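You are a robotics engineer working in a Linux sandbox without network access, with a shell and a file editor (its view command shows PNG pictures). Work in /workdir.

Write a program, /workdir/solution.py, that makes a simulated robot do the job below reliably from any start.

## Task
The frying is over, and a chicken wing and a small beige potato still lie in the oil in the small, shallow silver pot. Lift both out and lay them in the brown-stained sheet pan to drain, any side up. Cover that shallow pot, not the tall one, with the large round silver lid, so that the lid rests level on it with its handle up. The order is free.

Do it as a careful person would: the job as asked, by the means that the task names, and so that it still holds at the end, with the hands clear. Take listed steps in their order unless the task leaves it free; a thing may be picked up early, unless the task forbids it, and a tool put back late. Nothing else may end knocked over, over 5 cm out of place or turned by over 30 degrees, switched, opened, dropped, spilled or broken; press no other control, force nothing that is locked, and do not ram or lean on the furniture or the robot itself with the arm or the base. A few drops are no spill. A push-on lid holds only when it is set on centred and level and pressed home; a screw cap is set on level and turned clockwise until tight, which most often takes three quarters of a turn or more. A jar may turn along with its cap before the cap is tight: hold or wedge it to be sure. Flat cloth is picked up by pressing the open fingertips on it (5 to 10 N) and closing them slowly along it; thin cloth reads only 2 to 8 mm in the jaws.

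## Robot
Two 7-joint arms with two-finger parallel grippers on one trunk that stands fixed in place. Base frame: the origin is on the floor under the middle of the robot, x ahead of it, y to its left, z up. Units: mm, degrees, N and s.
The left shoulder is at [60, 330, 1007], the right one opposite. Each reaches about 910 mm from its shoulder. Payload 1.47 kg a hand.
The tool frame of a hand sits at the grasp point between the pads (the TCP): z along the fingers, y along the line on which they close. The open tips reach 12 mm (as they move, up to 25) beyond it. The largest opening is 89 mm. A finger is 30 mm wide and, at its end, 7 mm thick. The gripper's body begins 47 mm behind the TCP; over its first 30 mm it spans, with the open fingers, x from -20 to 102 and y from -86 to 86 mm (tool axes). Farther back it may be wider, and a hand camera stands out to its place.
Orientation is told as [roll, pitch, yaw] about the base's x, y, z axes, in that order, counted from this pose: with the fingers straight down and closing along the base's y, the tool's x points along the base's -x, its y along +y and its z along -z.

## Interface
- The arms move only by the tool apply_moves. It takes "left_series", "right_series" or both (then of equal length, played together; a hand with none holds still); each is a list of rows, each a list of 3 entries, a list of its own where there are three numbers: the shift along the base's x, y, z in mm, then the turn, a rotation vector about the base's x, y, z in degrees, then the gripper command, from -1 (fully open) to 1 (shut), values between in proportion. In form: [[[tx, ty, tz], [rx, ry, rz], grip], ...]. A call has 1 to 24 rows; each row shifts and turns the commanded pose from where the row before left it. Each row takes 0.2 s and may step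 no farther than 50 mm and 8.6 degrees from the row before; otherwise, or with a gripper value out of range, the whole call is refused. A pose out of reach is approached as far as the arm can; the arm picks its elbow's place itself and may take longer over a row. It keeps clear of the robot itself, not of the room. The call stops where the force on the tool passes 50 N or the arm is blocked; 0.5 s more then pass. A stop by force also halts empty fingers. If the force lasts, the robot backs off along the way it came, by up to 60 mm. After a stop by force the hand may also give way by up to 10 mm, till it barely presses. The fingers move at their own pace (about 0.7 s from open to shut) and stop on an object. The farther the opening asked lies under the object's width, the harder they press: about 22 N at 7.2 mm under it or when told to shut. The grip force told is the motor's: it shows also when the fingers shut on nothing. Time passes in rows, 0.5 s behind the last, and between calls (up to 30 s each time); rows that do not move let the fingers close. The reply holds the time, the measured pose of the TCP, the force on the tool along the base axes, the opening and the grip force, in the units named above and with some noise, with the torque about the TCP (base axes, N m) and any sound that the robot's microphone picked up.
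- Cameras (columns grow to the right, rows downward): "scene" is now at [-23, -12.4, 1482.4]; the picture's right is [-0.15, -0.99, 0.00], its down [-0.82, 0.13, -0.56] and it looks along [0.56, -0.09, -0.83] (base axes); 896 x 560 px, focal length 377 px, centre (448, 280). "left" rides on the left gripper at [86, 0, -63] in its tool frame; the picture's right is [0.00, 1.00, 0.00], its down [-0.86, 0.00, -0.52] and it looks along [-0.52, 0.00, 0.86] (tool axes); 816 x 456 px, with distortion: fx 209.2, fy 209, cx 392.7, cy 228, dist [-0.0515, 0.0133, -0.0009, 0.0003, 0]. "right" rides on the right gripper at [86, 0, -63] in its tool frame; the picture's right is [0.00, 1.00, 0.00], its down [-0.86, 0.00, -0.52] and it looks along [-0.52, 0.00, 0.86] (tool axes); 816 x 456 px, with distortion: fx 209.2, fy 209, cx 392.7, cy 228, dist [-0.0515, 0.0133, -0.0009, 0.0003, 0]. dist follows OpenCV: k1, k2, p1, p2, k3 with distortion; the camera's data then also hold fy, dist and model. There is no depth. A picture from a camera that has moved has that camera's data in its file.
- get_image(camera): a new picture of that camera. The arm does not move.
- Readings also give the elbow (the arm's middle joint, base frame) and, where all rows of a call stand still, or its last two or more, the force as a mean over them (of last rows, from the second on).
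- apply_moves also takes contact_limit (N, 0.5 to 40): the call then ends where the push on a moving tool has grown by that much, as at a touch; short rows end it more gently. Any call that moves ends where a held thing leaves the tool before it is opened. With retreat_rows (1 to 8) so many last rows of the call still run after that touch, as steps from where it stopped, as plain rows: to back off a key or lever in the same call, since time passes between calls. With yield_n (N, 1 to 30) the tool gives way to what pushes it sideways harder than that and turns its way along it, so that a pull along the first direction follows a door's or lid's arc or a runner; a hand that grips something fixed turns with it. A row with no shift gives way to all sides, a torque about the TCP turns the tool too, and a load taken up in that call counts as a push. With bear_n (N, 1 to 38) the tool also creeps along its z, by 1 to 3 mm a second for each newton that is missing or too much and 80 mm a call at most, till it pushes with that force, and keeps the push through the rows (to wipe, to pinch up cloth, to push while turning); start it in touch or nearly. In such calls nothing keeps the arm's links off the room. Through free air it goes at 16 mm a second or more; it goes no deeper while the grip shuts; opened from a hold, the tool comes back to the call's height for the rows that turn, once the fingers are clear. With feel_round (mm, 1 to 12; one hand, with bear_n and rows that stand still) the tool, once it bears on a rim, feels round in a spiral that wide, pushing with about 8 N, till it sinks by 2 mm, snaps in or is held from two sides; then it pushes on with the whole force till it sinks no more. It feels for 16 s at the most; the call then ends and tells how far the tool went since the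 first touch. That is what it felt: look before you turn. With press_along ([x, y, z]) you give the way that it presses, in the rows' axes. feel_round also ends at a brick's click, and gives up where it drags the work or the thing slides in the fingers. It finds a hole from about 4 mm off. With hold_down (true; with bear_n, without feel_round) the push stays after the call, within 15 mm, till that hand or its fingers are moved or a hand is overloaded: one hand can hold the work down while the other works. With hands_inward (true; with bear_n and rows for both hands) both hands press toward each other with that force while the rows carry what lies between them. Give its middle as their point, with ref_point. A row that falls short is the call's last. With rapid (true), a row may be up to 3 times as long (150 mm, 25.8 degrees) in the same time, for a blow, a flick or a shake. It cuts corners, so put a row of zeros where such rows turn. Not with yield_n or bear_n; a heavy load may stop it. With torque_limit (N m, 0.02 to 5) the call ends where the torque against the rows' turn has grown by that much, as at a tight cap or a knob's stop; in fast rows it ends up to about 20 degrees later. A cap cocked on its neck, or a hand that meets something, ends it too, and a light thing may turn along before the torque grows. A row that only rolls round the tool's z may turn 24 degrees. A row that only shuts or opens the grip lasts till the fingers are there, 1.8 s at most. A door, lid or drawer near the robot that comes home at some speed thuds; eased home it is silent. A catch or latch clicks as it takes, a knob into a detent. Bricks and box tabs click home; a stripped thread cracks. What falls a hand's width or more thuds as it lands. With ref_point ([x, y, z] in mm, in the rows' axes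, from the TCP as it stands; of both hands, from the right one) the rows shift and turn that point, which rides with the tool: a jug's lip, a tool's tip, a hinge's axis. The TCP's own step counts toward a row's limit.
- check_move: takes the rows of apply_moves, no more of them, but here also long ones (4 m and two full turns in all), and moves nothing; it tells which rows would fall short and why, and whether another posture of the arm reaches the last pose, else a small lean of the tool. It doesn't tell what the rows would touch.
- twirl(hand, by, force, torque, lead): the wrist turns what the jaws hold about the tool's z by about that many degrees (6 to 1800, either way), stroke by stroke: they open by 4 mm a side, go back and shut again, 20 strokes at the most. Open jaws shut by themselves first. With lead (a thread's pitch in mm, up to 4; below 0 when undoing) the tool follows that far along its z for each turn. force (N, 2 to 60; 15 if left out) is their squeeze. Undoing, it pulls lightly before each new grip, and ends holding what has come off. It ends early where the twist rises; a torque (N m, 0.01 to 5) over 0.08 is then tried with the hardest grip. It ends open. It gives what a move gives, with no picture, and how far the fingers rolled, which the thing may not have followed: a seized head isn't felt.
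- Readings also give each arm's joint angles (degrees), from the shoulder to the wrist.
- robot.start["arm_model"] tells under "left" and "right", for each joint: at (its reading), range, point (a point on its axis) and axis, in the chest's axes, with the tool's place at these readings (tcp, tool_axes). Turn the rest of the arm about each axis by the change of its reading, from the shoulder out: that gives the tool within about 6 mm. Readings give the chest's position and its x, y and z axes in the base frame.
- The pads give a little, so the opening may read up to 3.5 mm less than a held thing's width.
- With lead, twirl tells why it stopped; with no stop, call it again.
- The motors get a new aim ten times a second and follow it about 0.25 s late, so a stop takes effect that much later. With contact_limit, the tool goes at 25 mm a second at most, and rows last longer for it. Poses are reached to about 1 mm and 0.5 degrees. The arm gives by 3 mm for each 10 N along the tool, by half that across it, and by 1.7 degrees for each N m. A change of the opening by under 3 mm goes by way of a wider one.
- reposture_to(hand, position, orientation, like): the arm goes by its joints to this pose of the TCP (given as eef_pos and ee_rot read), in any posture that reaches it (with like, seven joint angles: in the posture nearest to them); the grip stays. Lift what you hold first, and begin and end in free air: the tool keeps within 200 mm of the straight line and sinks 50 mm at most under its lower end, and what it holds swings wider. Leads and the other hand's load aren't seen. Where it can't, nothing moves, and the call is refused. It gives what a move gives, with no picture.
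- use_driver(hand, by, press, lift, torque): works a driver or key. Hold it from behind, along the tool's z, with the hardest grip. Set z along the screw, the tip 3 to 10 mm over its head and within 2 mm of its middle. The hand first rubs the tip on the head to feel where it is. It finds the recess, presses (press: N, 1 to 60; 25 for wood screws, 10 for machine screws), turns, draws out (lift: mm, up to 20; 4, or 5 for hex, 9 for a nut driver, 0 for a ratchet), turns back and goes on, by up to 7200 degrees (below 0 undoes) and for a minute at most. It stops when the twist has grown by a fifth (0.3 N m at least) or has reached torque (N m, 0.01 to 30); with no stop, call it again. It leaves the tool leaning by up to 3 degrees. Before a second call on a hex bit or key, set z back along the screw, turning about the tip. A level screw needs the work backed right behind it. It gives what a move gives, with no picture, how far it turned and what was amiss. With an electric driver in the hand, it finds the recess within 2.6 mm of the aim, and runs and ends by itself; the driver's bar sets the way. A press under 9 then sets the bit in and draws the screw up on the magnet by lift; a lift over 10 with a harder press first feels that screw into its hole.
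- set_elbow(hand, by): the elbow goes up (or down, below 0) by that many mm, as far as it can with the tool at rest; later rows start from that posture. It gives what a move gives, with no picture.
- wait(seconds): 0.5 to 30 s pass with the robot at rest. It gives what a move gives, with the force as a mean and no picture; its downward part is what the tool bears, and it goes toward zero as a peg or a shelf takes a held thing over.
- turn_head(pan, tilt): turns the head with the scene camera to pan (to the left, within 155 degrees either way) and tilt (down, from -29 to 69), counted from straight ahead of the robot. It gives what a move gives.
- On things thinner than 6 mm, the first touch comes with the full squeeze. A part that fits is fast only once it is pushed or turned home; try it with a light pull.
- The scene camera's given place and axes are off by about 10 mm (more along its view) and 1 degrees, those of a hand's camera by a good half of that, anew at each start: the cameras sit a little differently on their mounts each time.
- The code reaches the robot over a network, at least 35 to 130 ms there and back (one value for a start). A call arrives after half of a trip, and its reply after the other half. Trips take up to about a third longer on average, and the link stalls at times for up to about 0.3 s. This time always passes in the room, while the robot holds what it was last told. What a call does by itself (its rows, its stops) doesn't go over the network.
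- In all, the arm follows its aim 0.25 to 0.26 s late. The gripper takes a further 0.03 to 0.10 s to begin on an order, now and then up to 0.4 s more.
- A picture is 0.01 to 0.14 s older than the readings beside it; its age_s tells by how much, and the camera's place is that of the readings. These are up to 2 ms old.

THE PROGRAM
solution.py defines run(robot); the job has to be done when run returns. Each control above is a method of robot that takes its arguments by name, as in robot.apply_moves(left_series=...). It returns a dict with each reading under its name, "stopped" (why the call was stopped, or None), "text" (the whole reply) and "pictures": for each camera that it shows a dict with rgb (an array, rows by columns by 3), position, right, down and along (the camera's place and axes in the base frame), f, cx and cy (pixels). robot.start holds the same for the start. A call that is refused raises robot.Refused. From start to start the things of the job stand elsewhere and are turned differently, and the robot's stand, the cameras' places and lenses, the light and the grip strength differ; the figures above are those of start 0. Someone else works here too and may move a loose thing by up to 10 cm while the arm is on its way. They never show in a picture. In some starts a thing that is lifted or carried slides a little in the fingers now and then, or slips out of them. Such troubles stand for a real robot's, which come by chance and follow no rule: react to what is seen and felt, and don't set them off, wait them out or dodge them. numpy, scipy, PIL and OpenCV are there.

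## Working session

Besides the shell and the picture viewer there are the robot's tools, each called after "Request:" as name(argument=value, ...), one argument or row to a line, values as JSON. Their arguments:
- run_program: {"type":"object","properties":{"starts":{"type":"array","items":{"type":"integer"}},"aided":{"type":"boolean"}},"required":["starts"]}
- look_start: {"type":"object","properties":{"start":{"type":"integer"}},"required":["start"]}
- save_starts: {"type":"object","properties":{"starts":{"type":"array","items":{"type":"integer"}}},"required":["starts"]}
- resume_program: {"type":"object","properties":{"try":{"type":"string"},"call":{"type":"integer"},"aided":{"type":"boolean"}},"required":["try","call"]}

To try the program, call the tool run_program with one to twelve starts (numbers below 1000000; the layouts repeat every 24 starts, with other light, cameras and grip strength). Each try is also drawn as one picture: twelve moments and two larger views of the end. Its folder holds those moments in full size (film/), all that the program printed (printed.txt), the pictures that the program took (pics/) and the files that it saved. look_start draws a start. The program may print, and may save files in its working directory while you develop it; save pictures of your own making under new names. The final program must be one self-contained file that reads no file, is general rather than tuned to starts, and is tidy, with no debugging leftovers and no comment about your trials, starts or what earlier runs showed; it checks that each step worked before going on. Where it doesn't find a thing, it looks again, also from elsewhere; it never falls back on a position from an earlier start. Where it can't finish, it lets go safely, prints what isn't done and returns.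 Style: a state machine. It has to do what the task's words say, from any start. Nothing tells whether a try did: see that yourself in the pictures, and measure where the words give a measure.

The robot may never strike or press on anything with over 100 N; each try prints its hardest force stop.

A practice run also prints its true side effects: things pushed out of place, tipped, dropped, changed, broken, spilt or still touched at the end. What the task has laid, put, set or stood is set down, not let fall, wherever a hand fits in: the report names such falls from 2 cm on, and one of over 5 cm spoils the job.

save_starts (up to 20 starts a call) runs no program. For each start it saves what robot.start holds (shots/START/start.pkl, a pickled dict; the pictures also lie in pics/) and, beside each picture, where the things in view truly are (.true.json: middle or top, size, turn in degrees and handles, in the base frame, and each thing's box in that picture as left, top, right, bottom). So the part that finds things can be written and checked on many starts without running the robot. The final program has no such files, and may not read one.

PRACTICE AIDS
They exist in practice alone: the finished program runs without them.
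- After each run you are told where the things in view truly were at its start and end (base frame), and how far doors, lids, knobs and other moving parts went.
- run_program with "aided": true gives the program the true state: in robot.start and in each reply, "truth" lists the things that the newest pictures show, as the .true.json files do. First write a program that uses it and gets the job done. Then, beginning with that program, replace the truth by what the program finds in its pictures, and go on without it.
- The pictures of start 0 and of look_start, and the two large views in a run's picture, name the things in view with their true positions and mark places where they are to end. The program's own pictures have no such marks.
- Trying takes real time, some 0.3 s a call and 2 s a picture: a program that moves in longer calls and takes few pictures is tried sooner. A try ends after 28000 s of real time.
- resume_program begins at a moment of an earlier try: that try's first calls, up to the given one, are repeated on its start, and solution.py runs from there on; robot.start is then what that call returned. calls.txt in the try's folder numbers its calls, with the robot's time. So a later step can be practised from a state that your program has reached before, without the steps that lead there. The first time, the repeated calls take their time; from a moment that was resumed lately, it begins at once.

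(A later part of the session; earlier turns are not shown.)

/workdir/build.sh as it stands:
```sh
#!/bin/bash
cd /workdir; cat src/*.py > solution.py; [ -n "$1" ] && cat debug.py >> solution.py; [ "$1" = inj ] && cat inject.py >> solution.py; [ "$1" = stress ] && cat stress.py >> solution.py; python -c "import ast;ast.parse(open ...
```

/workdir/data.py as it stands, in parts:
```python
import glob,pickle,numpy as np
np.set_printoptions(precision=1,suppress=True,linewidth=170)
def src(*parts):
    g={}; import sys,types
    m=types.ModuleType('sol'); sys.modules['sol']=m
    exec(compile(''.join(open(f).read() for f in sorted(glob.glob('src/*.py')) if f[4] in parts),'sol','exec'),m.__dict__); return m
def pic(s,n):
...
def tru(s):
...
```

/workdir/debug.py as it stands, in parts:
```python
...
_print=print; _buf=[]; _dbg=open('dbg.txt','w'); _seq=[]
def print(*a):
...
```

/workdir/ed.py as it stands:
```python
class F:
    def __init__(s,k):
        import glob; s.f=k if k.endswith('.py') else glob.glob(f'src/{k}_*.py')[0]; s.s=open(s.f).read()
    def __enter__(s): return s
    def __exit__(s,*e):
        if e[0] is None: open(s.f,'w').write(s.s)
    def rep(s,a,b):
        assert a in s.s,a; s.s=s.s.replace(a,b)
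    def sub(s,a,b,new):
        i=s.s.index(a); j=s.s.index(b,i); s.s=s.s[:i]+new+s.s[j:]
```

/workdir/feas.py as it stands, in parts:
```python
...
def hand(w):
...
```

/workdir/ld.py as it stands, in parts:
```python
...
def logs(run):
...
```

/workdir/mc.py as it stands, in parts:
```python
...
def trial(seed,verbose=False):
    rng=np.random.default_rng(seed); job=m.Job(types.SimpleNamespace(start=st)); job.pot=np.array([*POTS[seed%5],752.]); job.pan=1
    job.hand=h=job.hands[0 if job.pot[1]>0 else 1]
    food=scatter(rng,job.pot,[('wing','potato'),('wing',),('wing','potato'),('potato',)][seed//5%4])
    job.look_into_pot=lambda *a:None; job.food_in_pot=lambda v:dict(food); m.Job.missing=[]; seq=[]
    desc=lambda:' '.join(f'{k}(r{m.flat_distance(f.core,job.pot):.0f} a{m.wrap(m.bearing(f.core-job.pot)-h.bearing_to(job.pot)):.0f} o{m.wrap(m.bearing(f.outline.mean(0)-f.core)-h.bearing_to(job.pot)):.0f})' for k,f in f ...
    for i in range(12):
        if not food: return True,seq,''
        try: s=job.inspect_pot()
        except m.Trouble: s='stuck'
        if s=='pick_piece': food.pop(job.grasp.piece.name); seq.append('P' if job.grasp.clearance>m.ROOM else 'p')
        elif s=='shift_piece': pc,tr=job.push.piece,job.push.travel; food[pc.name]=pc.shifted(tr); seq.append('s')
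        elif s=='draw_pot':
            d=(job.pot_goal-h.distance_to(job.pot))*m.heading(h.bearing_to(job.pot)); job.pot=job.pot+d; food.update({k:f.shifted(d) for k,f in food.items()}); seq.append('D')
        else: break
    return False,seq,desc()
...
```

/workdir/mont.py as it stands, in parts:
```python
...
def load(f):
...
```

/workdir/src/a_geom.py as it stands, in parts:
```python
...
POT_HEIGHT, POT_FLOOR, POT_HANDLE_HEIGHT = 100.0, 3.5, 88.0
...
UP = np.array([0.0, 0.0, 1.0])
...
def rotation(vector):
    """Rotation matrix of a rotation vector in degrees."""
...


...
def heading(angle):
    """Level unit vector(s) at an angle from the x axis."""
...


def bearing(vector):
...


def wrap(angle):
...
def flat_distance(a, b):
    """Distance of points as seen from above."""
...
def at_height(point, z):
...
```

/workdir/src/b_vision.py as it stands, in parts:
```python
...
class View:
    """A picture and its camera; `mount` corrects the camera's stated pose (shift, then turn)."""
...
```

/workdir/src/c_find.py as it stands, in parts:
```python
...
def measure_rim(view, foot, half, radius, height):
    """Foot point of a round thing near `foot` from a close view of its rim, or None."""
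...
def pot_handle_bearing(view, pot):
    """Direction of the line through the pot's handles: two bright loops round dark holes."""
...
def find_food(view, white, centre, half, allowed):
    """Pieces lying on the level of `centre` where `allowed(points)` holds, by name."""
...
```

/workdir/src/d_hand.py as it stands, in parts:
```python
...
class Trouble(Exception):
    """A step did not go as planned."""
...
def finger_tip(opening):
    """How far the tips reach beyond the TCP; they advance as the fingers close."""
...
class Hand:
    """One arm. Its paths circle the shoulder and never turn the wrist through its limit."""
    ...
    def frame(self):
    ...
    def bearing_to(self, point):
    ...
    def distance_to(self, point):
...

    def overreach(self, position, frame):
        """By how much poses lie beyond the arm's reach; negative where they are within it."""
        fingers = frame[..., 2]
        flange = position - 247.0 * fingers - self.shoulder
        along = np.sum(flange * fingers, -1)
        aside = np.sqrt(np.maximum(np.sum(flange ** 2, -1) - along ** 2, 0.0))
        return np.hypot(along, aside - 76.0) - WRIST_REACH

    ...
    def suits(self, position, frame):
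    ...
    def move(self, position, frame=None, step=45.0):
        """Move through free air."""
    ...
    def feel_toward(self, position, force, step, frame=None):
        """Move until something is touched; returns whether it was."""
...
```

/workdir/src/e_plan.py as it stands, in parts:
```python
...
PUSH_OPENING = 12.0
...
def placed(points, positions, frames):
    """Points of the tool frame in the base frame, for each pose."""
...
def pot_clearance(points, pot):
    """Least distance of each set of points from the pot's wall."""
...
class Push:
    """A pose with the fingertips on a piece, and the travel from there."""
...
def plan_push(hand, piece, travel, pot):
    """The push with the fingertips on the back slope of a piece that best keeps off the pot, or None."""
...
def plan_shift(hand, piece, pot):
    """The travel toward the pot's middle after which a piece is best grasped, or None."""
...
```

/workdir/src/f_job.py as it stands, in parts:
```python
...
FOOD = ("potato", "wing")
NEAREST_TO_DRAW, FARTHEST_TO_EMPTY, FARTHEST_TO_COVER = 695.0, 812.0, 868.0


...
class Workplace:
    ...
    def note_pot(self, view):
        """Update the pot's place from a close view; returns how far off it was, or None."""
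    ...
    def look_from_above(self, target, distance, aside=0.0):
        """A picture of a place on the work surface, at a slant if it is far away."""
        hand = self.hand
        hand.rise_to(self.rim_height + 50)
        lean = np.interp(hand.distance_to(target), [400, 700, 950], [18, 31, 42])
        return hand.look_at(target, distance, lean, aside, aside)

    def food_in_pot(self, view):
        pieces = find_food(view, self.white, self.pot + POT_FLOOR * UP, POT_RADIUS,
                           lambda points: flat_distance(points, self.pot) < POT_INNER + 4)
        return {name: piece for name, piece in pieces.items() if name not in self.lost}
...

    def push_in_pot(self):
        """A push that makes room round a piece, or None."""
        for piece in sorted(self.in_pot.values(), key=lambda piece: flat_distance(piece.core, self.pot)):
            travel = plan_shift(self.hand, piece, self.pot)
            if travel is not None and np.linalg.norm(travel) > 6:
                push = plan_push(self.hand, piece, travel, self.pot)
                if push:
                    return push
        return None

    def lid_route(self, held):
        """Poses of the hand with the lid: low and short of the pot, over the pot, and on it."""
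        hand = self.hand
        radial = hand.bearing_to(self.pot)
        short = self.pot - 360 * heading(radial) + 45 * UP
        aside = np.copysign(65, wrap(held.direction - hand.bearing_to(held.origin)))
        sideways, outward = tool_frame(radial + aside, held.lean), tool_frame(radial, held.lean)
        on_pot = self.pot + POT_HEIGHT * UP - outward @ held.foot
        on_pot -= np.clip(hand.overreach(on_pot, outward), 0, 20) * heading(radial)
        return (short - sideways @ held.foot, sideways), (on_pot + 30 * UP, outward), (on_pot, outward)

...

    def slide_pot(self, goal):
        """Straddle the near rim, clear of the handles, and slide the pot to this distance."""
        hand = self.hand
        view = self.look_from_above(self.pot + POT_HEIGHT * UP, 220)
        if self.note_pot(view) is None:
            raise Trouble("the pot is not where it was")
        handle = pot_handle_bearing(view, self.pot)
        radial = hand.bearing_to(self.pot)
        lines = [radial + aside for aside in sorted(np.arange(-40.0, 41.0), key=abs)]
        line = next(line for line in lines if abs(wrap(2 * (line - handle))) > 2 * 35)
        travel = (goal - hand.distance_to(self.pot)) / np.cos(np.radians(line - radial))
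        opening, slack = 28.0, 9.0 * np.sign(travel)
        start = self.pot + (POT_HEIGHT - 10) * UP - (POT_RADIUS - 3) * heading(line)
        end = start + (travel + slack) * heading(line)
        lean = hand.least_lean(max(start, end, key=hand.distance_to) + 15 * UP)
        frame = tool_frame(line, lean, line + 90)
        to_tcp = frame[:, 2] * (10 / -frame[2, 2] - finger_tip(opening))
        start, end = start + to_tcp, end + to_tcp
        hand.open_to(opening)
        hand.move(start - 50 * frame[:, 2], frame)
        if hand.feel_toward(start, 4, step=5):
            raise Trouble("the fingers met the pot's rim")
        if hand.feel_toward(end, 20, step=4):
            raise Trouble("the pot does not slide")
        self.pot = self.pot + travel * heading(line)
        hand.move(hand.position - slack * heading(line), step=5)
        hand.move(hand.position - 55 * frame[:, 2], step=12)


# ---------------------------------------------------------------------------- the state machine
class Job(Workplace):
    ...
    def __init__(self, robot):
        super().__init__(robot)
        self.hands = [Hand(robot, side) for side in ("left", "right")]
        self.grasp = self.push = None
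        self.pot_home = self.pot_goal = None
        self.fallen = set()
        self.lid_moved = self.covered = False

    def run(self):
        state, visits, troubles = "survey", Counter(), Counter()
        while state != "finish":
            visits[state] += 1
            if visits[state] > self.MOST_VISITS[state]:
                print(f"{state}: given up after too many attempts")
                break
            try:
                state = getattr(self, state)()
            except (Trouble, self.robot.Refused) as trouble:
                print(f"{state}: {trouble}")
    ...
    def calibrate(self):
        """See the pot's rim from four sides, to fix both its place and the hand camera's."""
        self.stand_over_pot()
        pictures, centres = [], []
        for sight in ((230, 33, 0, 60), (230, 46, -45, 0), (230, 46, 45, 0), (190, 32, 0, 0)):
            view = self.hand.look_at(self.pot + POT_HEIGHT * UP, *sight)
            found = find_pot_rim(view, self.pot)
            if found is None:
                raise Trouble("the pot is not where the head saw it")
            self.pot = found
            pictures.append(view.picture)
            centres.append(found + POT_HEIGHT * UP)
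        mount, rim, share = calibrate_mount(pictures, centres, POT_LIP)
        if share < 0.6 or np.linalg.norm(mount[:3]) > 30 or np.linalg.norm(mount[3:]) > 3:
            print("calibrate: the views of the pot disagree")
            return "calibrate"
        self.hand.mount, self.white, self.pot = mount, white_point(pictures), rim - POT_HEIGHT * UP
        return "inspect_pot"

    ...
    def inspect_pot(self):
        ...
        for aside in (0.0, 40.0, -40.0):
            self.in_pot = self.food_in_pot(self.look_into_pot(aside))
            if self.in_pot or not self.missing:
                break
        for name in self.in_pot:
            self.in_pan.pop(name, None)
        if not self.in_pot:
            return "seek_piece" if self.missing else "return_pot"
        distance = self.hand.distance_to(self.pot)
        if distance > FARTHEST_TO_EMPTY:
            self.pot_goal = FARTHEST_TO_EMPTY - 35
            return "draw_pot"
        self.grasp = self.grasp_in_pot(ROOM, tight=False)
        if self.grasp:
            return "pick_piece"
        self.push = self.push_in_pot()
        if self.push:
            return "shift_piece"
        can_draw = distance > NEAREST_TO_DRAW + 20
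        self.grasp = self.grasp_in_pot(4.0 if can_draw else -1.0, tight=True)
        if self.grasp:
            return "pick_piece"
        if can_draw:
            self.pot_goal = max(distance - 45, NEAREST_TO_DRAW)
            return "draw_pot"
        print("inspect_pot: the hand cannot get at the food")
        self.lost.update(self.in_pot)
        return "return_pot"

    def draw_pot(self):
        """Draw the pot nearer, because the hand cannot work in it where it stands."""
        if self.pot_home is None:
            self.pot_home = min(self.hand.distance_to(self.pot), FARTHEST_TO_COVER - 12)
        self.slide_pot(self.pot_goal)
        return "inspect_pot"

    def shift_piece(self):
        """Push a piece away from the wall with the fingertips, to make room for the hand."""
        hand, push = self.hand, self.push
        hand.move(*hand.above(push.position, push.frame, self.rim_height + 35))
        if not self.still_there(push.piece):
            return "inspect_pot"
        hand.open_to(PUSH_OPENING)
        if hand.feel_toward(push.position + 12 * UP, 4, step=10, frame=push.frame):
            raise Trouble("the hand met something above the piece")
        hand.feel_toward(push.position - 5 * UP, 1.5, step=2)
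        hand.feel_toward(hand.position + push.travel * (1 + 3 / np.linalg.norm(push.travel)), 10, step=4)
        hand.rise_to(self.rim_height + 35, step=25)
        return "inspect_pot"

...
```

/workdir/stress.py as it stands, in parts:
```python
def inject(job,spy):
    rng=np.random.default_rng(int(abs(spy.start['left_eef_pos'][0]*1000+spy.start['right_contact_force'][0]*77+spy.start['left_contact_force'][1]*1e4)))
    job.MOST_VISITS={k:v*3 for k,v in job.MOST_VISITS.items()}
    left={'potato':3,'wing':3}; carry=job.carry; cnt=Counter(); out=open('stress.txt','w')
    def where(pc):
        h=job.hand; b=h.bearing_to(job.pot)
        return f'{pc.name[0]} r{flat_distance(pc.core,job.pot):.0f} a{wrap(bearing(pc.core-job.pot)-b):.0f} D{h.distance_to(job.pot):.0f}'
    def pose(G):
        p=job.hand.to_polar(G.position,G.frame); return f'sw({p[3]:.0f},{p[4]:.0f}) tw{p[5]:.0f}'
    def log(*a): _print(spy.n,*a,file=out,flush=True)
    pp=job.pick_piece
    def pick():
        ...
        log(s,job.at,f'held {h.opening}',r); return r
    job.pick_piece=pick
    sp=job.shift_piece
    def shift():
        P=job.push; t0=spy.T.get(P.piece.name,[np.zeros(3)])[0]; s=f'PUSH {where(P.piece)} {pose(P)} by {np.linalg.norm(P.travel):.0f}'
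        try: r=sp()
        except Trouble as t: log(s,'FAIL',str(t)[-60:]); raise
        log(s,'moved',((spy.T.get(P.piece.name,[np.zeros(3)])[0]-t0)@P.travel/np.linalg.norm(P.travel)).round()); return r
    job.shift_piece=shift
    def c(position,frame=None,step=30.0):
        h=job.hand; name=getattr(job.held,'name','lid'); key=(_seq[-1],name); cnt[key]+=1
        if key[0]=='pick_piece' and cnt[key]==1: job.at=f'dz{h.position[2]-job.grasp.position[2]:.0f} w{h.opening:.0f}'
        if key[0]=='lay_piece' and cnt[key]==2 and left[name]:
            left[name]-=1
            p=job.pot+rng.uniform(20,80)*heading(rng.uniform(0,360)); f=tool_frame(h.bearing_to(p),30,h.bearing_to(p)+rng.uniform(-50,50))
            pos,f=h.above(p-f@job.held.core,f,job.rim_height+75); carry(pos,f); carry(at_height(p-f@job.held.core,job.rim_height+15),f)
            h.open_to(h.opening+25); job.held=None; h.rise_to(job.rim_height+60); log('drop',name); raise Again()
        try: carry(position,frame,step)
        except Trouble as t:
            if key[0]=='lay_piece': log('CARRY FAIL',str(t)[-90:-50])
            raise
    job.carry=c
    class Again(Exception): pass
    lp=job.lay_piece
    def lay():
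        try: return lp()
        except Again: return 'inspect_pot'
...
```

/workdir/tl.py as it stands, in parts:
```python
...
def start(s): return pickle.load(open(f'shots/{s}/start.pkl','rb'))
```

```bash
cd /workdir; for d in runs/026_*; do echo $d; grep -v "^[0-9]* drop" $d/stress.txt | sed 's/ lay_piece//'; done
```

```text
runs/026_start0
29 PICK p r47 a-28 D774 sw(-16,-28) tw-28 cl22 w49 dz4 w51 held 51.1
45 PUSH w r36 a121 D774 sw(-12,-21) tw-35 by 53 moved 45.0
59 PICK w r18 a8 D774 sw(5,-19) tw56 cl22 w37 dz4 w32 held 31.6
79 PICK w r58 a9 D774 sw(-0,-40) tw-14 cl18 w39 dz4 w36 held 35.5
99 PICK p r76 a143 D773 sw(15,-4) tw-27 cl9 w29 dz4 w34 held 33.9
119 PICK p r14 a-23 D773 sw(-12,-21) tw-84 cl17 w52 dz3 w53 held 52.7
135 PUSH p r40 a171 D774 sw(0,-20) tw-7 by 47 moved 47.0
150 PICK p r6 a-2 D774 sw(10,-17) tw77 cl18 w32 dz4 w33 held 33.4
183 PUSH w r64 a-78 D732 sw(-24,-14) tw-69 by 69 moved 19.0
197 PICK w r45 a-84 D732 sw(-21,-12) tw-0 cl17 w36 dz3 w34 held 33.7
217 PICK w r4 a-19 D732 sw(6,-10) tw28 cl24 w36 dz3 w33 held 33.1
runs/026_start1
29 PICK p r47 a-37 D789 sw(-18,-31) tw-28 cl17 w48 dz1 w51 held 51.2
45 PUSH p r38 a79 D789 sw(22,-23) tw34 by 38 moved 8.0
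60 PICK p r34 a69 D788 sw(12,-21) tw-28 cl17 w51 dz3 w51 held 51.3
80 PICK p r37 a9 D789 sw(0,-32) tw0 cl20 w50 dz3 w53 held 52.6
96 PUSH w r40 a122 D788 sw(-6,-23) tw-28 by 51 moved 49.0
110 PICK w r15 a-2 D789 sw(-0,-24) tw49 cl20 w36 dz3 w31 held 31.4
150 PUSH w r66 a-157 D706 sw(-4,7) tw21 by 59 moved 3.0
160 PUSH w r62 a-159 D706 sw(-2,8) tw21 by 54 moved 17.0
170 PUSH w r42 a-164 D706 sw(-0,8) tw29 by 27 moved 20.0
184 PICK w r21 a174 D706 sw(0,-0) tw-14 cl18 w34 dz2 w30 held 30.5
200 PUSH w r67 a56 D706 sw(28,-16) tw49 by 77 moved 11.0
214 PICK w r56 a60 D706 sw(20,-20) tw0 cl13 w36 dz3 w34 held 34.3
234 PICK w r15 a-137 D706 sw(-6,-6) tw-14 cl19 w36 dz2 w33 held 32.7
runs/026_start2
29 PICK p r47 a-25 D751 sw(-12,-21) tw-28 cl22 w50 dz3 w51 held 51.0
49 PICK p r46 a-47 D751 sw(-20,-20) tw-42 cl18 w50 dz3 w53 held 52.6
65 PUSH w r46 a134 D751 sw(-8,-8) tw-35 by 52 moved 18.0
76 PUSH w r26 a140 D751 sw(-0,-8) tw-36 by 33 moved 32.0
90 PICK w r9 a-10 D751 sw(11,-11) tw56 cl20 w36 dz3 w33 held 32.7
106 PUSH w r38 a-103 D751 sw(-10,-6) tw93 by 37 moved 41.0
120 PICK w r25 a158 D751 sw(-2,-3) tw-42 cl11 w34 dz2 w31 held 30.0
136 PUSH w r58 a154 D751 sw(-3,-12) tw-29 by 65 moved 57.0
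150 PICK w r8 a59 D751 sw(-6,-10) tw-77 cl23 w36 dz3 w31 held 31.1
170 PICK w r70 a8 D751 sw(-0,-32) tw-0 cl11 w35 dz3 w32 held 32.1
203 PUSH p r72 a79 D709 sw(28,-16) tw70 by 77 moved 53.0
217 PICK p r23 a95 D709 sw(14,-8) tw28 cl18 w37 dz3 w39 held 39.2
237 PICK p r58 a-48 D709 sw(-23,-23) tw-42 cl16 w52 dz3 w52 held 51.8
runs/026_start25
29 PICK p r47 a-37 D789 sw(-18,-31) tw-28 cl17 w48 dz2 w51 held 51.1
45 PUSH w r46 a121 D788 sw(-12,-21) tw-42 by 51 moved 49.0
59 PICK w r7 a-88 D788 sw(5,-19) tw77 cl13 w38 dz3 w34 held 34.4
99 PUSH w r65 a-123 D708 sw(-16,4) tw-118 by 58 moved 0.0
109 PUSH w r65 a-122 D708 sw(-16,4) tw-118 by 58 moved 36.0
123 PICK w r28 a-166 D708 sw(0,-0) tw14 cl15 w34 dz3 w33 held 32.6
143 PICK w r57 a40 D708 sw(16,-28) tw28 cl19 w36 dz3 w33 held 33.1
163 PICK w r22 a-95 D708 sw(0,-0) tw98 cl18 w34 dz3 w31 held 30.9
188 PICK p r76 a177 D708 sw(-4,15) tw-7 cl6 w42 dz6 w49 held 48.6
208 PICK p r44 a66 D708 sw(17,-10) tw56 cl18 w39 dz3 w41 held 40.5
228 PICK p r8 a-110 D708 sw(-10,-6) tw-56 cl20 w35 dz3 w37 held 36.6
runs/026_start4
39 PICK p r46 a-7 D797 sw(-10,-39) tw-14 cl19 w50 dz1 w52 held 50.6
59 PICK p r56 a1 D797 sw(0,-40) tw0 cl23 w48 dz1 w50 held 50.4
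84 PICK p r67 a-13 D797 sw(-11,-42) tw-14 cl18 w41 dz1 w42 held 41.9
112 PUSH w r52 a161 D756 sw(-8,-14) tw-14 by 52 moved 39.0
126 PICK w r14 a-125 D756 sw(2,-8) tw63 cl17 w37 dz2 w33 held 33.3
146 PICK w r49 a31 D756 sw(9,-35) tw7 cl17 w35 dz1 w31 held 30.9
162 PUSH w r44 a142 D754 sw(-14,-8) tw-42 by 38 moved 35.0
176 PICK w r13 a-173 D754 sw(0,-8) tw7 cl18 w36 dz2 w34 held 33.7
204 PUSH w r82 a71 D712 sw(-6,-10) tw-23 by 89 moved 93.0
211 PUSH p r73 a-80 D683 sw(-35,-10) tw-70 by 77 moved 0.0
220 PUSH p r73 a-80 D683 sw(-35,-10) tw-70 by 77 moved 8.0
226 PICK p r66 a-83 D683 sw(-14,-8) tw-91 cl9 w47 None held 68.0 inspect_pot
236 PUSH p r66 a-83 D683 sw(-31,-9) tw-70 by 69 moved 15.0
250 PICK p r52 a-90 D683 sw(-14,-8) tw77 cl15 w45 dz2 w50 held 49.9
runs/026_start9
29 PICK p r47 a-24 D751 sw(-12,-21) tw-28 cl22 w50 dz2 w51 held 50.8
49 PICK p r59 a-20 D751 sw(-6,-23) tw-28 cl18 w51 dz2 w52 held 51.9
63 PICK w r57 a135 D751 sw(-3,-3) tw134 cl8 w56 None FAIL the hand met something on the way to the wing
75 PUSH w r56 a132 D751 sw(-11,-11) tw-49 by 61 moved 63.0
89 PICK w r8 a-65 D751 sw(6,-10) tw91 cl18 w36 dz2 w32 held 32.4
109 PICK w r30 a76 D751 sw(21,-12) tw35 cl22 w36 dz3 w34 held 33.6
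137 PUSH w r66 a116 D709 sw(20,-0) tw104 by 63 moved 1.0
147 PUSH w r66 a116 D709 sw(20,-0) tw104 by 63 moved 10.0
157 PUSH w r56 a113 D709 sw(12,-0) tw-79 by 53 moved 53.0
171 PICK w r4 a-160 D709 sw(7,-4) tw56 cl21 w37 dz3 w34 held 33.6
187 PUSH w r40 a-33 D709 sw(-14,-24) tw-21 by 54 moved 40.0
201 PICK w r8 a-121 D709 sw(-2,-8) tw-14 cl19 w37 dz2 w34 held 33.6
```

```bash
cd /workdir && cut -c1-220 runs/026_start4/dbg.txt | grep -a -n "" | sed -n '8,16p;52,90p'; sed -n '256,280p' runs/026_start4/calls.txt | tr '\n' '|'; ls runs/026_start4/film runs/026_start4/pics | head -40 | tr '\n' ' '; python ld.py 026_start4 | grep -o "(2[5-8][0-9], '[a-z_]*')" | tr '\n' ' '
```

```text
8:lay_piece    ! stop 62 stopped in row 23 (left hand): the held thing left the tool; the commanded pose is now the measured one
9:   !  heard: thud 62
10:lay_piece: the move was stopped: stopped in row 23 (left hand): the held thing left the tool; the commanded pose is now the measured one
11:recover [64 t=114]
12:check_pan [71 t=124]
13:inspect_pot [73 t=129] potErr [-0.1 -0.2 -0.2] potato cl 18 w 41 polar [852.   7. 784. -11. -42. -14.]
14:pick_piece [84 t=146] width 41.9 q [-24.  66.  36.  48. -25.  30. -11.]
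15:lay_piece inspect_pot [93 t=163] potErr [ 0.1 -0.3 -0.2]
16:draw_pot    ~ wing [801. 436. 772.] -> [763. 411. 772.] yaw -81.0 tilt 14 call 100
52:shift_piece    ~ potato [743. 238. 767.] -> [736. 251. 767.] yaw 175.0 tilt 127 call 235
53:[236 t=435]
54:inspect_pot [239 t=439] potErr [-0.7  0.1 -0.2] potato cl 15 w 45 polar [680.  -7. 787. -14.  -8.  77.]
55:pick_piece [250 t=458] width 49.9 q [-9. 40. 17. 71.  4. 62. 73.]
56:lay_piece [258 t=474]
57:check_pan [262 t=478]
58:inspect_pot inspect_pot: the hand cannot get at the food
59:[264 t=483] potErr [-0.8  0.1 -0.2]
60:return_pot    ~ wing [741. 374. 771.] -> [810. 339. 771.] yaw -154.0 tilt 23 call 271
61:   ~ pot [743. 305. 802.] -> [813. 270. 802.] yaw 7.0 tilt 0 call 271
62:   ~ wing [810. 339. 771.] -> [838. 178. 736.] yaw -165.0 tilt 96 call 272
63:   ~ pot [813. 270. 802.] -> [837. 229. 795.] yaw 3.0 tilt 27 call 272
64:   ~ wing [838. 178. 736.] -> [816. 166. 733.] yaw 180.0 tilt 58 call 273
65:   ~ pot [837. 229. 795.] -> [830. 229. 795.] yaw 3.0 tilt 25 call 273
66:   ~ wing [816. 166. 733.] -> [812. 214. 746.] yaw -179.0 tilt 70 call 274
67:   ~ pot [830. 229. 795.] -> [823. 259. 826.] yaw 3.0 tilt 42 call 274
68:[274 t=506]
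69:inspect_pot    ~ wing [812. 214. 746.] -> [ -305. -1365.    18.] yaw 128.0 tilt 67 call 275
70:   ~ pot [823. 259. 826.] -> [1092.  643.   96.] yaw -78.0 tilt 30 call 275
71:   !  heard: thud, thud, thud, thud 275
72:   ~ wing [ -305. -1365.    18.] -> [ -433. -1397.    11.] yaw 79.0 tilt 150 call 276
73:   ~ pot [1092.  643.   96.] -> [1102.  582.   50.] yaw -45.0 tilt 0 call 276
74:inspect_pot: the pot cannot be measured
75:recover [300 t=543]
76:inspect_pot inspect_pot: the pot cannot be measured
77:recover [325 t=575]
78:inspect_pot inspect_pot: the pot cannot be measured
79:recover [350 t=608]
80:inspect_pot inspect_pot: the pot cannot be measured
81:recover [375 t=641]
82:inspect_pot inspect_pot: the pot cannot be measured
83:not done: the wing is not in the pan; the pot is not covered
256 471.6 s apply_moves|257 472.6 s apply_moves|258 474.1 s apply_moves|259 475.5 s apply_moves|260 476.5 s apply_moves|261 478.1 s apply_moves|262 478.1 s get_image|263 482.7 s apply_moves|264 482.8 s get_image|265 485.5 s apply_moves|266 487.5 s apply_moves|267 487.6 s get_image|268 489.8 s apply_moves|269 492.4 s apply_moves|270 494.9 s apply_moves|271 500.3 s apply_moves|272 503.1 s apply_moves|273 504.3 s apply_moves|274 506.3 s apply_moves|275 508.6 s apply_moves|276 512.2 s apply_moves|277 512.2 s get_image|278 513.9 s apply_moves|279 516.3 s apply_moves|280 517.3 s apply_moves|runs/026_start4/film: 00_0s.png 01_34s.png 02_76s.png 03_137s.png 04_227s.png 05_357s.png 06_500s.png 07_550s.png 08_582s.png 09_615s.png 10_648s.png 11_675s.png  runs/026_start4/pics: 000_left.json 000_left.png 000_right.json 000_right.png 000_scene.json 000_scene.png 006_scene.json 006_scene.png 011_left.json 011_left.png 014_left.json 014_left.png 016_left.json 016_left.png 019_left.json 019_left.png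 020_scene.json 020_scene.png 022_scene.json 022_scene.png 024_scene.json 024_scene.png 026_scene.json 026_scene.png 031_left.json (252, 'lay_piece') (262, 'look_from_above') (264, 'look_into_pot') (267, 'look_from_above') (277, 'look_into_pot') (281, 'head_view') (283, 'look_into_pot') (287, 'head_view') (289, 'look_into_pot') 
```

```bash
cd /workdir && ls runs/026_start4 | tr '\n' ' '; echo; for r in 021_start4 023_start4; do sed -n '119,123p' runs/$r/calls.txt | tr '\n' '|'; echo; grep -a -B2 -A4 "stop 122" runs/$r/dbg.txt | cut -c1-170; done; sed -n '59,64p' runs/026_start4/calls.txt | tr '\n' '|'; sed -n 6,8p runs/026_start4/dbg.txt | cut -c1-170; python - <<'EOF'
from ld import *
for e in logs('026_start4'):
    if 50<e['call']<75: print(e['call'],e['fn'][0],e['T']['potato'][0])
EOF
```

```text
calls.txt dbg.txt film film.png log.pkl pics printed.txt solution.py stress.txt 
119 186.6 s apply_moves|120 188.2 s apply_moves|121 190.2 s apply_moves|122 192.1 s apply_moves|123 193.2 s apply_moves|
inspect_pot [110 t=172] potErr [-0.9  0.6  0.1] potato cl 11 w 46 polar [855.   6. 786.  -0. -44.   7.]
pick_piece [121 t=190] width 43.8 q [-5. 61. -3. 50.  4. 25.  5.]
lay_piece    ! stop 122 stopped in row 6 (left hand): the held thing left the tool; the commanded pose is now the measured one
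  the move was stopped: stopped in row 6 (left hand): the held thing left the tool; the commanded pose is now the measured one
recover [124 t=194]
check_pan   in the pan: []
[131 t=205]
119 192.7 s apply_moves|120 194.2 s apply_moves|121 196.2 s apply_moves|122 201.9 s apply_moves|123 203.1 s apply_moves|
inspect_pot [110 t=177] potErr [-0.6 -0.3  0.1] wing cl 11 w 39 polar [ 782.    3.  790.   -0.  -20. -119.]
pick_piece [121 t=196] width 31.7 q [ -14.   58.   25.   46.  -24.   59. -111.]
lay_piece    ! stop 122 stopped in row 23 (left hand): the held thing left the tool; the commanded pose is now the measured one
   !  heard: thud 122
lay_piece: the move was stopped: stopped in row 23 (left hand): the held thing left the tool; the commanded pose is now the measured one
recover [124 t=204]
check_pan [127 t=207] wing cl 96 w 36 polar [587.  49. 780.   0.  -0. -21.]
59 100.0 s apply_moves|60 105.2 s apply_moves|61 105.2 s get_image|62 111.2 s apply_moves|63 112.3 s apply_moves|64 113.5 s apply_moves|[48 t=83] potErr [ 0.  -0.3 -0.2] potato cl 23 w 48 polar [844.   8. 783.   0. -40.   0.]
pick_piece [59 t=100] width 50.4 q [-23.  64.  35.  48. -45.  36.  19.]
lay_piece    ! stop 62 stopped in row 23 (left hand): the held thing left the tool; the commanded pose is now the measured one
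51 still_there [905. 445. 772.]
61 lay_piece [450. 729. 906.]
67 look_from_above [917. 436. 767.]
69 look_from_above [917. 436. 767.]
71 look_from_above [917. 436. 767.]
73 look_into_pot [917. 436. 767.]
```

```bash
cd /workdir && cat > /tmp/e.py <<'EOF'
from ed import F
with F('e') as f:
    f.rep('''    frame: np.ndarray
    travel: np.ndarray
''','''    frame: np.ndarray
    travel: np.ndarray
    slope: float
    merit: float
''')
    f.sub("    best = (None, -np.inf)\n    for back in range(4, 37, 4)","def plan_shift",'''    pushes = []
    for back in range(4, 37, 4):
        spots = faces[..., :2] - back * way[:2]
        lifts = np.sqrt(np.maximum(radius ** 2 - np.sum(spots ** 2, -1), 9.0)) - faces[..., 2]
        contacts = spots[np.arange(len(frames)), lifts.argmax(1)]
        slopes = np.minimum(-contacts @ way[:2] / radius, 0.8)
        positions = middle - back * way + np.outer(lifts.max(1), UP) - finger_tip(PUSH_OPENING) * frames[:, :, 2]
        usable = np.flatnonzero((slopes > 0.25) & (np.abs(contacts @ aside[:2]) < 9)
                                & hand.suits(positions, frames) & hand.suits(positions + travel, frames))
        clearances = np.minimum(*(pot_clearance(placed(shape, end, frames[usable]), pot)
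                                  for end in (positions[usable], positions[usable] + travel)))
        for index, clearance in zip(usable[clearances > 1], clearances[clearances > 1]):
            merit = (min(clearance, 9) + 6 * slopes[index] - 0.05 * back - 0.01 * twists[index]
                     - 5 * abs(frames[index, :, 1] @ way))
            pushes.append(Push(piece, positions[index], frames[index], travel, slopes[index], merit))
    return max(pushes, key=lambda push: push.merit, default=None)


''')
EOF
PYTHONPATH=. python /tmp/e.py; cat > t19.py <<'EOF'
"""pushes planned for logged scenes, by slant"""
from ld import *
from data import src
import sys,time,types
m=src('a','b','c','d','e','f'); st=pickle.load(open('shots/0/start.pkl','rb'))
def job(a):
    r,calls=a; out=[]
    for e in logs(r):
        if e['fn'][0]=='look_into_pot' and any(0<c-e['call']<=8 for c in calls):
            pot=e['pot']; h=m.Hand(types.SimpleNamespace(start=st),e['cam']); v=m.View(e['pic'],e['mount'])
            f=m.measure_rim(v,pot,140,m.POT_LIP,m.POT_HEIGHT); pot=m.at_height(f,pot[2])
            P=m.find_food(v,e['white'],pot+m.POT_FLOOR*m.UP,115,lambda p:m.flat_distance(p,pot)<113)
            for p in P.values():
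                tr=m.plan_shift(h,p,pot)
                if tr is None or np.linalg.norm(tr)<6: continue
                s=f'{r[4:]} {e["call"]} {p.name[0]} r{m.flat_distance(p.core,pot):.0f} a{m.wrap(m.bearing(p.core-pot)-h.bearing_to(pot)):.0f}:'
                for a in(0,25,-25,50,-50):
                    q=m.plan_push(h,p,m.rotation(a*m.UP)@tr*np.cos(np.radians(a)),pot); s+=' -' if q is None else f' {q.slope:.2f}/{q.merit:.0f}'
                out.append(s)
    return out
if __name__=='__main__':
    from multiprocessing import Pool
    A=[('026_start0',[45,183]),('026_start1',[45,150,200,245]),('026_start25',[99]),('026_start4',[204,211,265]),('026_start9',[137,212]),('023_start2',[100]),('022_start51237',[50]),('022_start11868',[50])]
    for o in Pool(2).map(job,A): print(*o,sep='\n')
EOF
time python t19.py
```

```text
start0 38 p r76 a143: - - - - -
start0 38 w r36 a121: 0.37/10 0.39/11 0.27/9 0.80/11 0.28/6
start0 176 w r64 a-78: 0.36/8 0.32/8 0.29/8 0.80/9 0.37/4
start1 38 p r38 a79: 0.49/6 0.38/5 0.80/10 0.29/7 0.80/11
start1 38 w r53 a129: 0.28/2 0.35/4 - 0.41/2 -
start1 143 p r80 a149: - - - - -
start1 143 w r66 a-157: 0.27/5 0.26/1 0.27/8 0.25/3 0.47/9
start1 193 p r80 a148: - - - - -
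start1 193 w r67 a56: 0.37/6 0.41/9 0.32/7 0.69/9 0.62/9
start25 92 p r72 a-179: - 0.26/1 0.25/1 0.29/1 0.29/0
start25 92 w r65 a-123: 0.27/5 0.37/5 0.30/9 0.71/8 0.47/8
start4 197 p r76 a-90: - 0.37/0 - 0.43/3 0.26/-2
start4 197 w r82 a71: 0.80/0 - - - 0.26/-2
start4 207 p r74 a-81: 0.42/2 0.35/2 0.26/5 0.45/5 0.38/3
start4 207 w r77 a83: - - 0.37/-1 0.39/3 0.45/3
start4 209 p r73 a-80: 0.41/3 0.35/3 0.26/5 0.45/6 0.38/5
start4 209 w r79 a82: - - - 0.27/2 0.48/1
start4 264 w r79 a82: - - - 0.27/2 0.48/1
start9 130 p r87 a-50: - - - - -
start9 130 w r66 a116: 0.35/8 0.26/2 0.36/9 0.30/1 0.80/10
start2 93 p r66 a167: 0.26/6 0.25/7 0.27/5 0.29/7 0.47/7
start51237 45 w r47 a122: 0.36/3 0.43/7 - 0.41/7 0.28/0
start11868 45 w r46 a134: 0.28/10 0.38/10 0.30/9 0.80/10 0.78/9
real	0m53.503s
user	1m35.098s
sys	0m7.973s
```

```bash
cd /workdir && cat > /tmp/e.py <<'EOF'
from ed import F
with F('e') as f:
    f.rep("    slope: float\n","")
    f.rep("travel, slopes[index], merit))","travel, merit))")
with F('d') as f:
    f.rep('''    def overreach(self''','''    def at_distance(self, point, distance):
        """The point moved along its line from the shoulder."""
        return at_height(self.shoulder + distance * heading(self.bearing_to(point)), point[2])

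    def overreach(self''')
with F('f') as f:
    f.rep("NEAREST_TO_DRAW, FARTHEST_TO_EMPTY, FARTHEST_TO_COVER = 695.0, 812.0, 868.0\n",
"""
# Distances of the pot from the shoulder, and how far it may be drawn from its place for a while.
NEAREST_TO_DRAW, FARTHEST_TO_EMPTY, FARTHEST_TO_COVER = 695.0, 812.0, 856.0
LONGEST_DRAW = 120.0
""")
    f.sub("    def push_in_pot","    def lid_route",'''    def push_in_pot(self, slants):
        """A push that makes room round a piece, at the first of these slants that fits, or None."""
        for piece in sorted(self.in_pot.values(), key=lambda piece: flat_distance(piece.core, self.pot)):
            travel = plan_shift(self.hand, piece, self.pot)
            if travel is None or np.linalg.norm(travel) < 6:
                continue
            for slant in slants:
                slanting = np.cos(np.radians(slant)) * rotation(slant * UP) @ travel
                push = plan_push(self.hand, piece, slanting, self.pot)
                if push:
                    return push
        return None

''')
    f.sub("    def slide_pot","        opening, slack",'''    def slide_pot(self, goal):
        """Straddle the near rim, clear of the handles, and slide the pot toward a place.

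        Returns False where no stroke would bring it nearer.
        """
        hand = self.hand
        view = self.look_from_above(self.pot + POT_HEIGHT * UP, 220)
        if self.note_pot(view) is None:
            raise Trouble("the pot is not where it was")
        lines = hand.bearing_to(self.pot) + np.arange(-40.0, 41.0)
        lines = lines[np.abs(wrap(2 * (lines - pot_handle_bearing(view, self.pot)))) > 2 * 35]
        line, travel = max(zip(lines, heading(lines) @ (goal - self.pot)), key=lambda stroke: abs(stroke[1]))
        if abs(travel) < 8:
            return False
''')
    f.rep('''        hand.move(hand.position - 55 * frame[:, 2], step=12)
''','''        hand.move(hand.position - 55 * frame[:, 2], step=12)
        return True
''')
    f.rep("        self.pot_home = self.pot_goal = None\n","        self.drawn_from = self.draw_to = None\n")
    f.rep('''        self.lid_moved = self.covered = False

    def run(self):
        state, visits, troubles = "survey", Counter(), Counter()
        while state != "finish":
            visits[state] += 1
            if visits[state] >''','''        self.lid_moved = self.covered = False
        self.visits = Counter()

    @property
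    def pot_home(self):
        return self.pot if self.drawn_from is None else self.drawn_from

    def run(self):
        state, troubles = "survey", Counter()
        while state != "finish":
            self.visits[state] += 1
            if self.visits[state] >''')
    f.rep("self.pot_goal = FARTHEST_TO_EMPTY - 35","self.draw_to = FARTHEST_TO_EMPTY - 35")
    f.rep('''        self.push = self.push_in_pot()
''','''        slants = (0, 25, -25, 50, -50)
        self.push = self.push_in_pot(slants[::-1] if self.visits["shift_piece"] % 3 == 2 else slants)
''')
    f.rep('''        can_draw = distance > NEAREST_TO_DRAW + 20
''','''        nearest = max(NEAREST_TO_DRAW, self.hand.distance_to(self.pot_home) - LONGEST_DRAW)
        can_draw = distance > nearest + 20
''')
    f.rep("self.pot_goal = max(distance - 45, NEAREST_TO_DRAW)","self.draw_to = max(distance - 50, nearest)")
    f.sub("        if self.pot_home is None:\n",'        return "inspect_pot"','''        self.drawn_from = self.pot_home
        self.slide_pot(self.hand.at_distance(self.pot_home, self.draw_to))
''')
    f.sub("        distance = self.hand.distance_to(self.pot)\n        goal = min","    # -----",'''        hand = self.hand
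        goal = hand.at_distance(self.pot_home, min(hand.distance_to(self.pot_home), FARTHEST_TO_COVER))
        if flat_distance(goal, self.pot) > 15 and self.slide_pot(goal):
            return "inspect_pot"
        self.drawn_from = None
        return "sight_pot"

''')
    f.rep('''        hand.feel_toward(hand.position + push.travel * (1 + 3 / np.linalg.norm(push.travel)), 10, step=4)''',
'''        hand.feel_toward(hand.position + push.travel * (1 + 3 / np.linalg.norm(push.travel)), 3.5, step=4)''')
    f.rep('''"""Push a piece away from the wall with the fingertips, to make room for the hand."""''','''"""Push a piece away from the wall to make room for the hand, too gently to drag the pot."""''')
with F('mc.py') as f:
    f.rep("d=(job.pot_goal-h.distance_to(job.pot))","job.drawn_from=job.pot_home; d=(job.draw_to-h.distance_to(job.pot))")
    f.rep("seq.append('s')","seq.append('s'); job.visits['shift_piece']+=1")
    f.rep("st=pickle","m.print=lambda *a:None\nst=pickle")
with F('stress.py') as f:
    f.rep("    job.shift_piece=shift\n","""    job.shift_piece=shift
    ft=Hand.feel_toward
    def feel(h,position,force,step,frame=None):
        p0=h.position; r=ft(h,position,force,step,frame)
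        if step==4:
            w=(position-p0)/np.linalg.norm(position-p0); F_=np.array(h.reading[h.side+'_contact_force'])
            _print(f"  [{'STOP ' if r else ''}{np.linalg.norm(h.position-p0):.0f}/{np.linalg.norm(position-p0):.0f} F{F_@w:.1f},z{F_[2]:.1f}]",end='\\n' if force>10 else ' ',file=out)
        return r
    Hand.feel_toward=feel
""")
    f.rep("left={'potato':3,'wing':3}","left={'potato':2,'wing':2}")
EOF
PYTHONPATH=. python /tmp/e.py; ./build.sh stress; python mc.py 0 100
```

```text
1586 solution.py
93 of 100 233 [('P', 17), ('sP', 9), ('PsP', 8), ('DsP', 8), ('sPDsP', 4), ('DP', 4), ('PP', 4), ('PssP', 3), ('DPsP', 3), ('DssP', 3), ('sPsP', 3), ('ssP', 3), ('sPDsssP', 2), ('DssPssP', 2)]
34 DsPD wing(r86 a-37 o-134) D733
37 D potato(r87 a-51 o141) D701
44 DsPD potato(r88 a-14 o88) D733
54 DPD wing(r79 a-177 o72) D733
73 pDD potato(r86 a-66 o24) D698
82 DssP wing(r86 a-20 o-115) D701
92 PD wing(r85 a-142 o102) D701
```

Request:
run_program(
  starts=[28,18,14,26,48,49],
  aided=true,
)

```text
start 28: the program ran to its end; ended at 273 s after 154 calls; force stops 0; side effects: drumette was dropped, not set down; potato was dropped, not set down; chicken wing was let fall 7 cm into its place; new potato was let fall 8 cm into its place; picture: runs/027_start28/film.png
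truly, at the start (base frame, mm): stained sheet pan top [408.0, 758.0, 755.0], turned -90.0 degrees; new potato middle [899.0, 436.0, 771.0], turned -90.0 degrees; pot lid middle [442.0, 305.0, 775.0], turned -56.0 degrees; shallow fry pot middle [850.0, 440.0, 802.0], turned 0.0 degrees; stained sheet pan middle [408.0, 758.0, 765.0], turned -89.0 degrees
truly, at the end (base frame, mm): chicken wing middle [863.0, 488.0, 772.0], turned 157.0 degrees; stained sheet pan top [408.0, 758.0, 755.0], turned -90.0 degrees; new potato middle [736.0, 456.0, 772.0], turned -130.0 degrees; pot lid middle [442.0, 305.0, 775.0], turned -56.0 degrees; shallow fry pot middle [816.0, 418.0, 802.0], turned 2.0 degrees
truly, parts that move: yellow lighter trigger slides from 0 (shut) to 9 (open) mm: -0 at the start, -0 to -0 on the way, -0 at the end
 shift_piece: the hand met something above the piece
 shift_piece: the hand met something above the piece
 shift_piece: the hand met something above the piece
 shift_piece: the hand met something above the piece
 shift_piece: the hand met something above the piece
 not done: the potato is not in the pan; the wing is not in the pan; the pot is not covered
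 C i P L i sh i P L i sh i sh REC i DRAW i sh i sh REC i sh i sh REC i sh i sh REC i sh i sh

start 18: the program ran to its end; ended at 487 s after 280 calls; force stops 0; side effects: none; picture: runs/027_start18/film.png
truly, at the start (base frame, mm): stained sheet pan top [408.0, 758.0, 755.0], turned -90.0 degrees; new potato middle [899.0, 436.0, 771.0], turned -90.0 degrees; pot lid middle [448.0, 309.0, 775.0], turned 12.0 degrees; shallow fry pot middle [850.0, 440.0, 802.0], turned 0.0 degrees
truly, at the end (base frame, mm): chicken wing middle [432.0, 728.0, 771.0], turned -165.0 degrees; stained sheet pan top [408.0, 758.0, 755.0], turned -90.0 degrees; new potato middle [328.0, 754.0, 767.0], turned -134.0 degrees; pot lid middle [448.0, 309.0, 775.0], turned 12.0 degrees; shallow fry pot middle [821.0, 473.0, 802.0], turned 2.0 degrees
truly, parts that move: yellow lighter trigger slides from 0 (shut) to 9 (open) mm: -0 at the start, -0 to -0 on the way, -0 at the end
 not done: the pot is not covered
 C i P L i sh i sh i P L i P L i sh i sh i sh i P L c i DRAW i sh i P L i DRAW i sh i sh i P L c i r i r

start 14: the program ran to its end; ended at 327 s after 183 calls; force stops 0; side effects: potato was dropped, not set down; new potato was let fall 8 cm into its place; picture: runs/027_start14/film.png
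truly, at the start (base frame, mm): stained sheet pan top [707.0, 328.0, 755.0], turned 43.0 degrees; new potato middle [944.0, -328.0, 771.0], turned -135.0 degrees; pot lid middle [508.0, -41.0, 775.0], turned 111.0 degrees; shallow fry pot middle [912.0, -290.0, 802.0], turned -45.0 degrees; stained sheet pan middle [707.0, 328.0, 765.0], turned 44.0 degrees
truly, at the end (base frame, mm): chicken wing middle [673.0, 253.0, 767.0], turned -161.0 degrees; stained sheet pan top [707.0, 328.0, 755.0], turned 43.0 degrees; new potato middle [848.0, -351.0, 776.0], turned -69.0 degrees; pot lid middle [508.0, -41.0, 775.0], turned 111.0 degrees; shallow fry pot middle [908.0, -297.0, 802.0], turned -53.0 degrees
truly, parts that move: yellow lighter trigger slides from 0 (shut) to 9 (open) mm: -0 at the start, -0 to -0 on the way, -0 at the end
 inspect_pot: the hand cannot get at the food
 not done: the potato is not in the pan; the pot is not covered
 C i DRAW i P L i sh i sh i P L i sh i P L i sh i P L c i DRAW i r i r

start 26: the program ran to its end; ended at 317 s after 184 calls; force stops 0; side effects: drumette was dropped, not set down; chicken wing was let fall 7 cm into its place; picture: runs/027_start26/film.png
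truly, at the start (base frame, mm): chicken wing middle [738.0, -544.0, 772.0], turned -135.0 degrees; stained sheet pan top [683.0, -35.0, 755.0], turned -135.0 degrees; new potato middle [803.0, -611.0, 771.0], turned -135.0 degrees; pot lid middle [342.0, -243.0, 775.0], turned -52.0 degrees; shallow fry pot middle [771.0, -573.0, 802.0], turned -45.0 degrees
truly, at the end (base frame, mm): chicken wing middle [845.0, -562.0, 771.0], turned 117.0 degrees; stained sheet pan top [683.0, -35.0, 755.0], turned -135.0 degrees; new potato middle [697.0, -70.0, 772.0], turned -2.0 degrees; pot lid middle [342.0, -243.0, 775.0], turned -52.0 degrees; shallow fry pot middle [766.0, -563.0, 802.0], turned -40.0 degrees
truly, parts that move: yellow lighter trigger slides from 0 (shut) to 9 (open) mm: -0 at the start, -0 to -0 on the way, -0 at the end; thermometer spring clip turns from -8 (shut) to 30 (open) degrees: -5.7 at the start, -5.7 to -5.7 on the way, -5.7 at the end
 calibrate: the views of the pot disagree
 inspect_pot: the hand cannot get at the food
 not done: the wing is not in the pan; the pot is not covered
 C C i P L i P L i P L c i sh i P L i sh i P L i DRAW i r i r

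start 48: the program ran to its end; ended at 345 s after 205 calls; force stops 0; side effects: none; picture: runs/027_start48/film.png
truly, at the start (base frame, mm): stained sheet pan top [718.0, 0.0, 755.0], turned -135.0 degrees; new potato middle [838.0, -575.0, 771.0], turned -135.0 degrees; pot lid middle [316.0, -210.0, 775.0], turned -64.0 degrees; shallow fry pot middle [806.0, -537.0, 802.0], turned -45.0 degrees; stained sheet pan middle [718.0, 0.0, 765.0], turned -134.0 degrees
truly, at the end (base frame, mm): chicken wing middle [644.0, 24.0, 771.0], turned -151.0 degrees; stained sheet pan top [718.0, 0.0, 755.0], turned -135.0 degrees; new potato middle [740.0, -40.0, 767.0], turned 28.0 degrees; pot lid middle [316.0, -210.0, 775.0], turned -64.0 degrees; shallow fry pot middle [806.0, -537.0, 802.0], turned -45.0 degrees
truly, parts that move: yellow lighter trigger slides from 0 (shut) to 9 (open) mm: -0 at the start, -0 to -0 on the way, -0 at the end; thermometer spring clip turns from -8 (shut) to 30 (open) degrees: -5.7 at the start, -5.7 to -5.7 on the way, -5.7 at the end
 not done: the pot is not covered
 C i P L i sh i P L i P L c i sh i P L i sh i sh i sh i P L i P L c i r

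start 49: the program ran to its end; ended at 277 s after 161 calls; force stops 0; side effects: none; picture: runs/027_start49/film.png
truly, at the start (base frame, mm): chicken wing middle [808.0, -402.0, 772.0], turned -135.0 degrees; stained sheet pan top [754.0, 106.0, 755.0], turned -135.0 degrees; new potato middle [873.0, -469.0, 771.0], turned -135.0 degrees; pot lid middle [375.0, -155.0, 775.0], turned -37.0 degrees; shallow fry pot middle [842.0, -431.0, 802.0], turned -45.0 degrees
truly, at the end (base frame, mm): chicken wing middle [701.0, 105.0, 768.0], turned -144.0 degrees; stained sheet pan top [754.0, 106.0, 755.0], turned -135.0 degrees; new potato middle [784.0, 55.0, 771.0], turned 27.0 degrees; pot lid middle [375.0, -155.0, 775.0], turned -37.0 degrees; shallow fry pot middle [842.0, -431.0, 802.0], turned -45.0 degrees
truly, parts that move: yellow lighter trigger slides from 0 (shut) to 9 (open) mm: -0 at the start, -0 to -0 on the way, -0 at the end; thermometer spring clip turns from -8 (shut) to 30 (open) degrees: -5.7 at the start, -5.7 to -5.7 on the way, -5.7 at the end
 not done: the pot is not covered
 C i P L i P L i P L c i sh i P L i P L i P L c i r
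```

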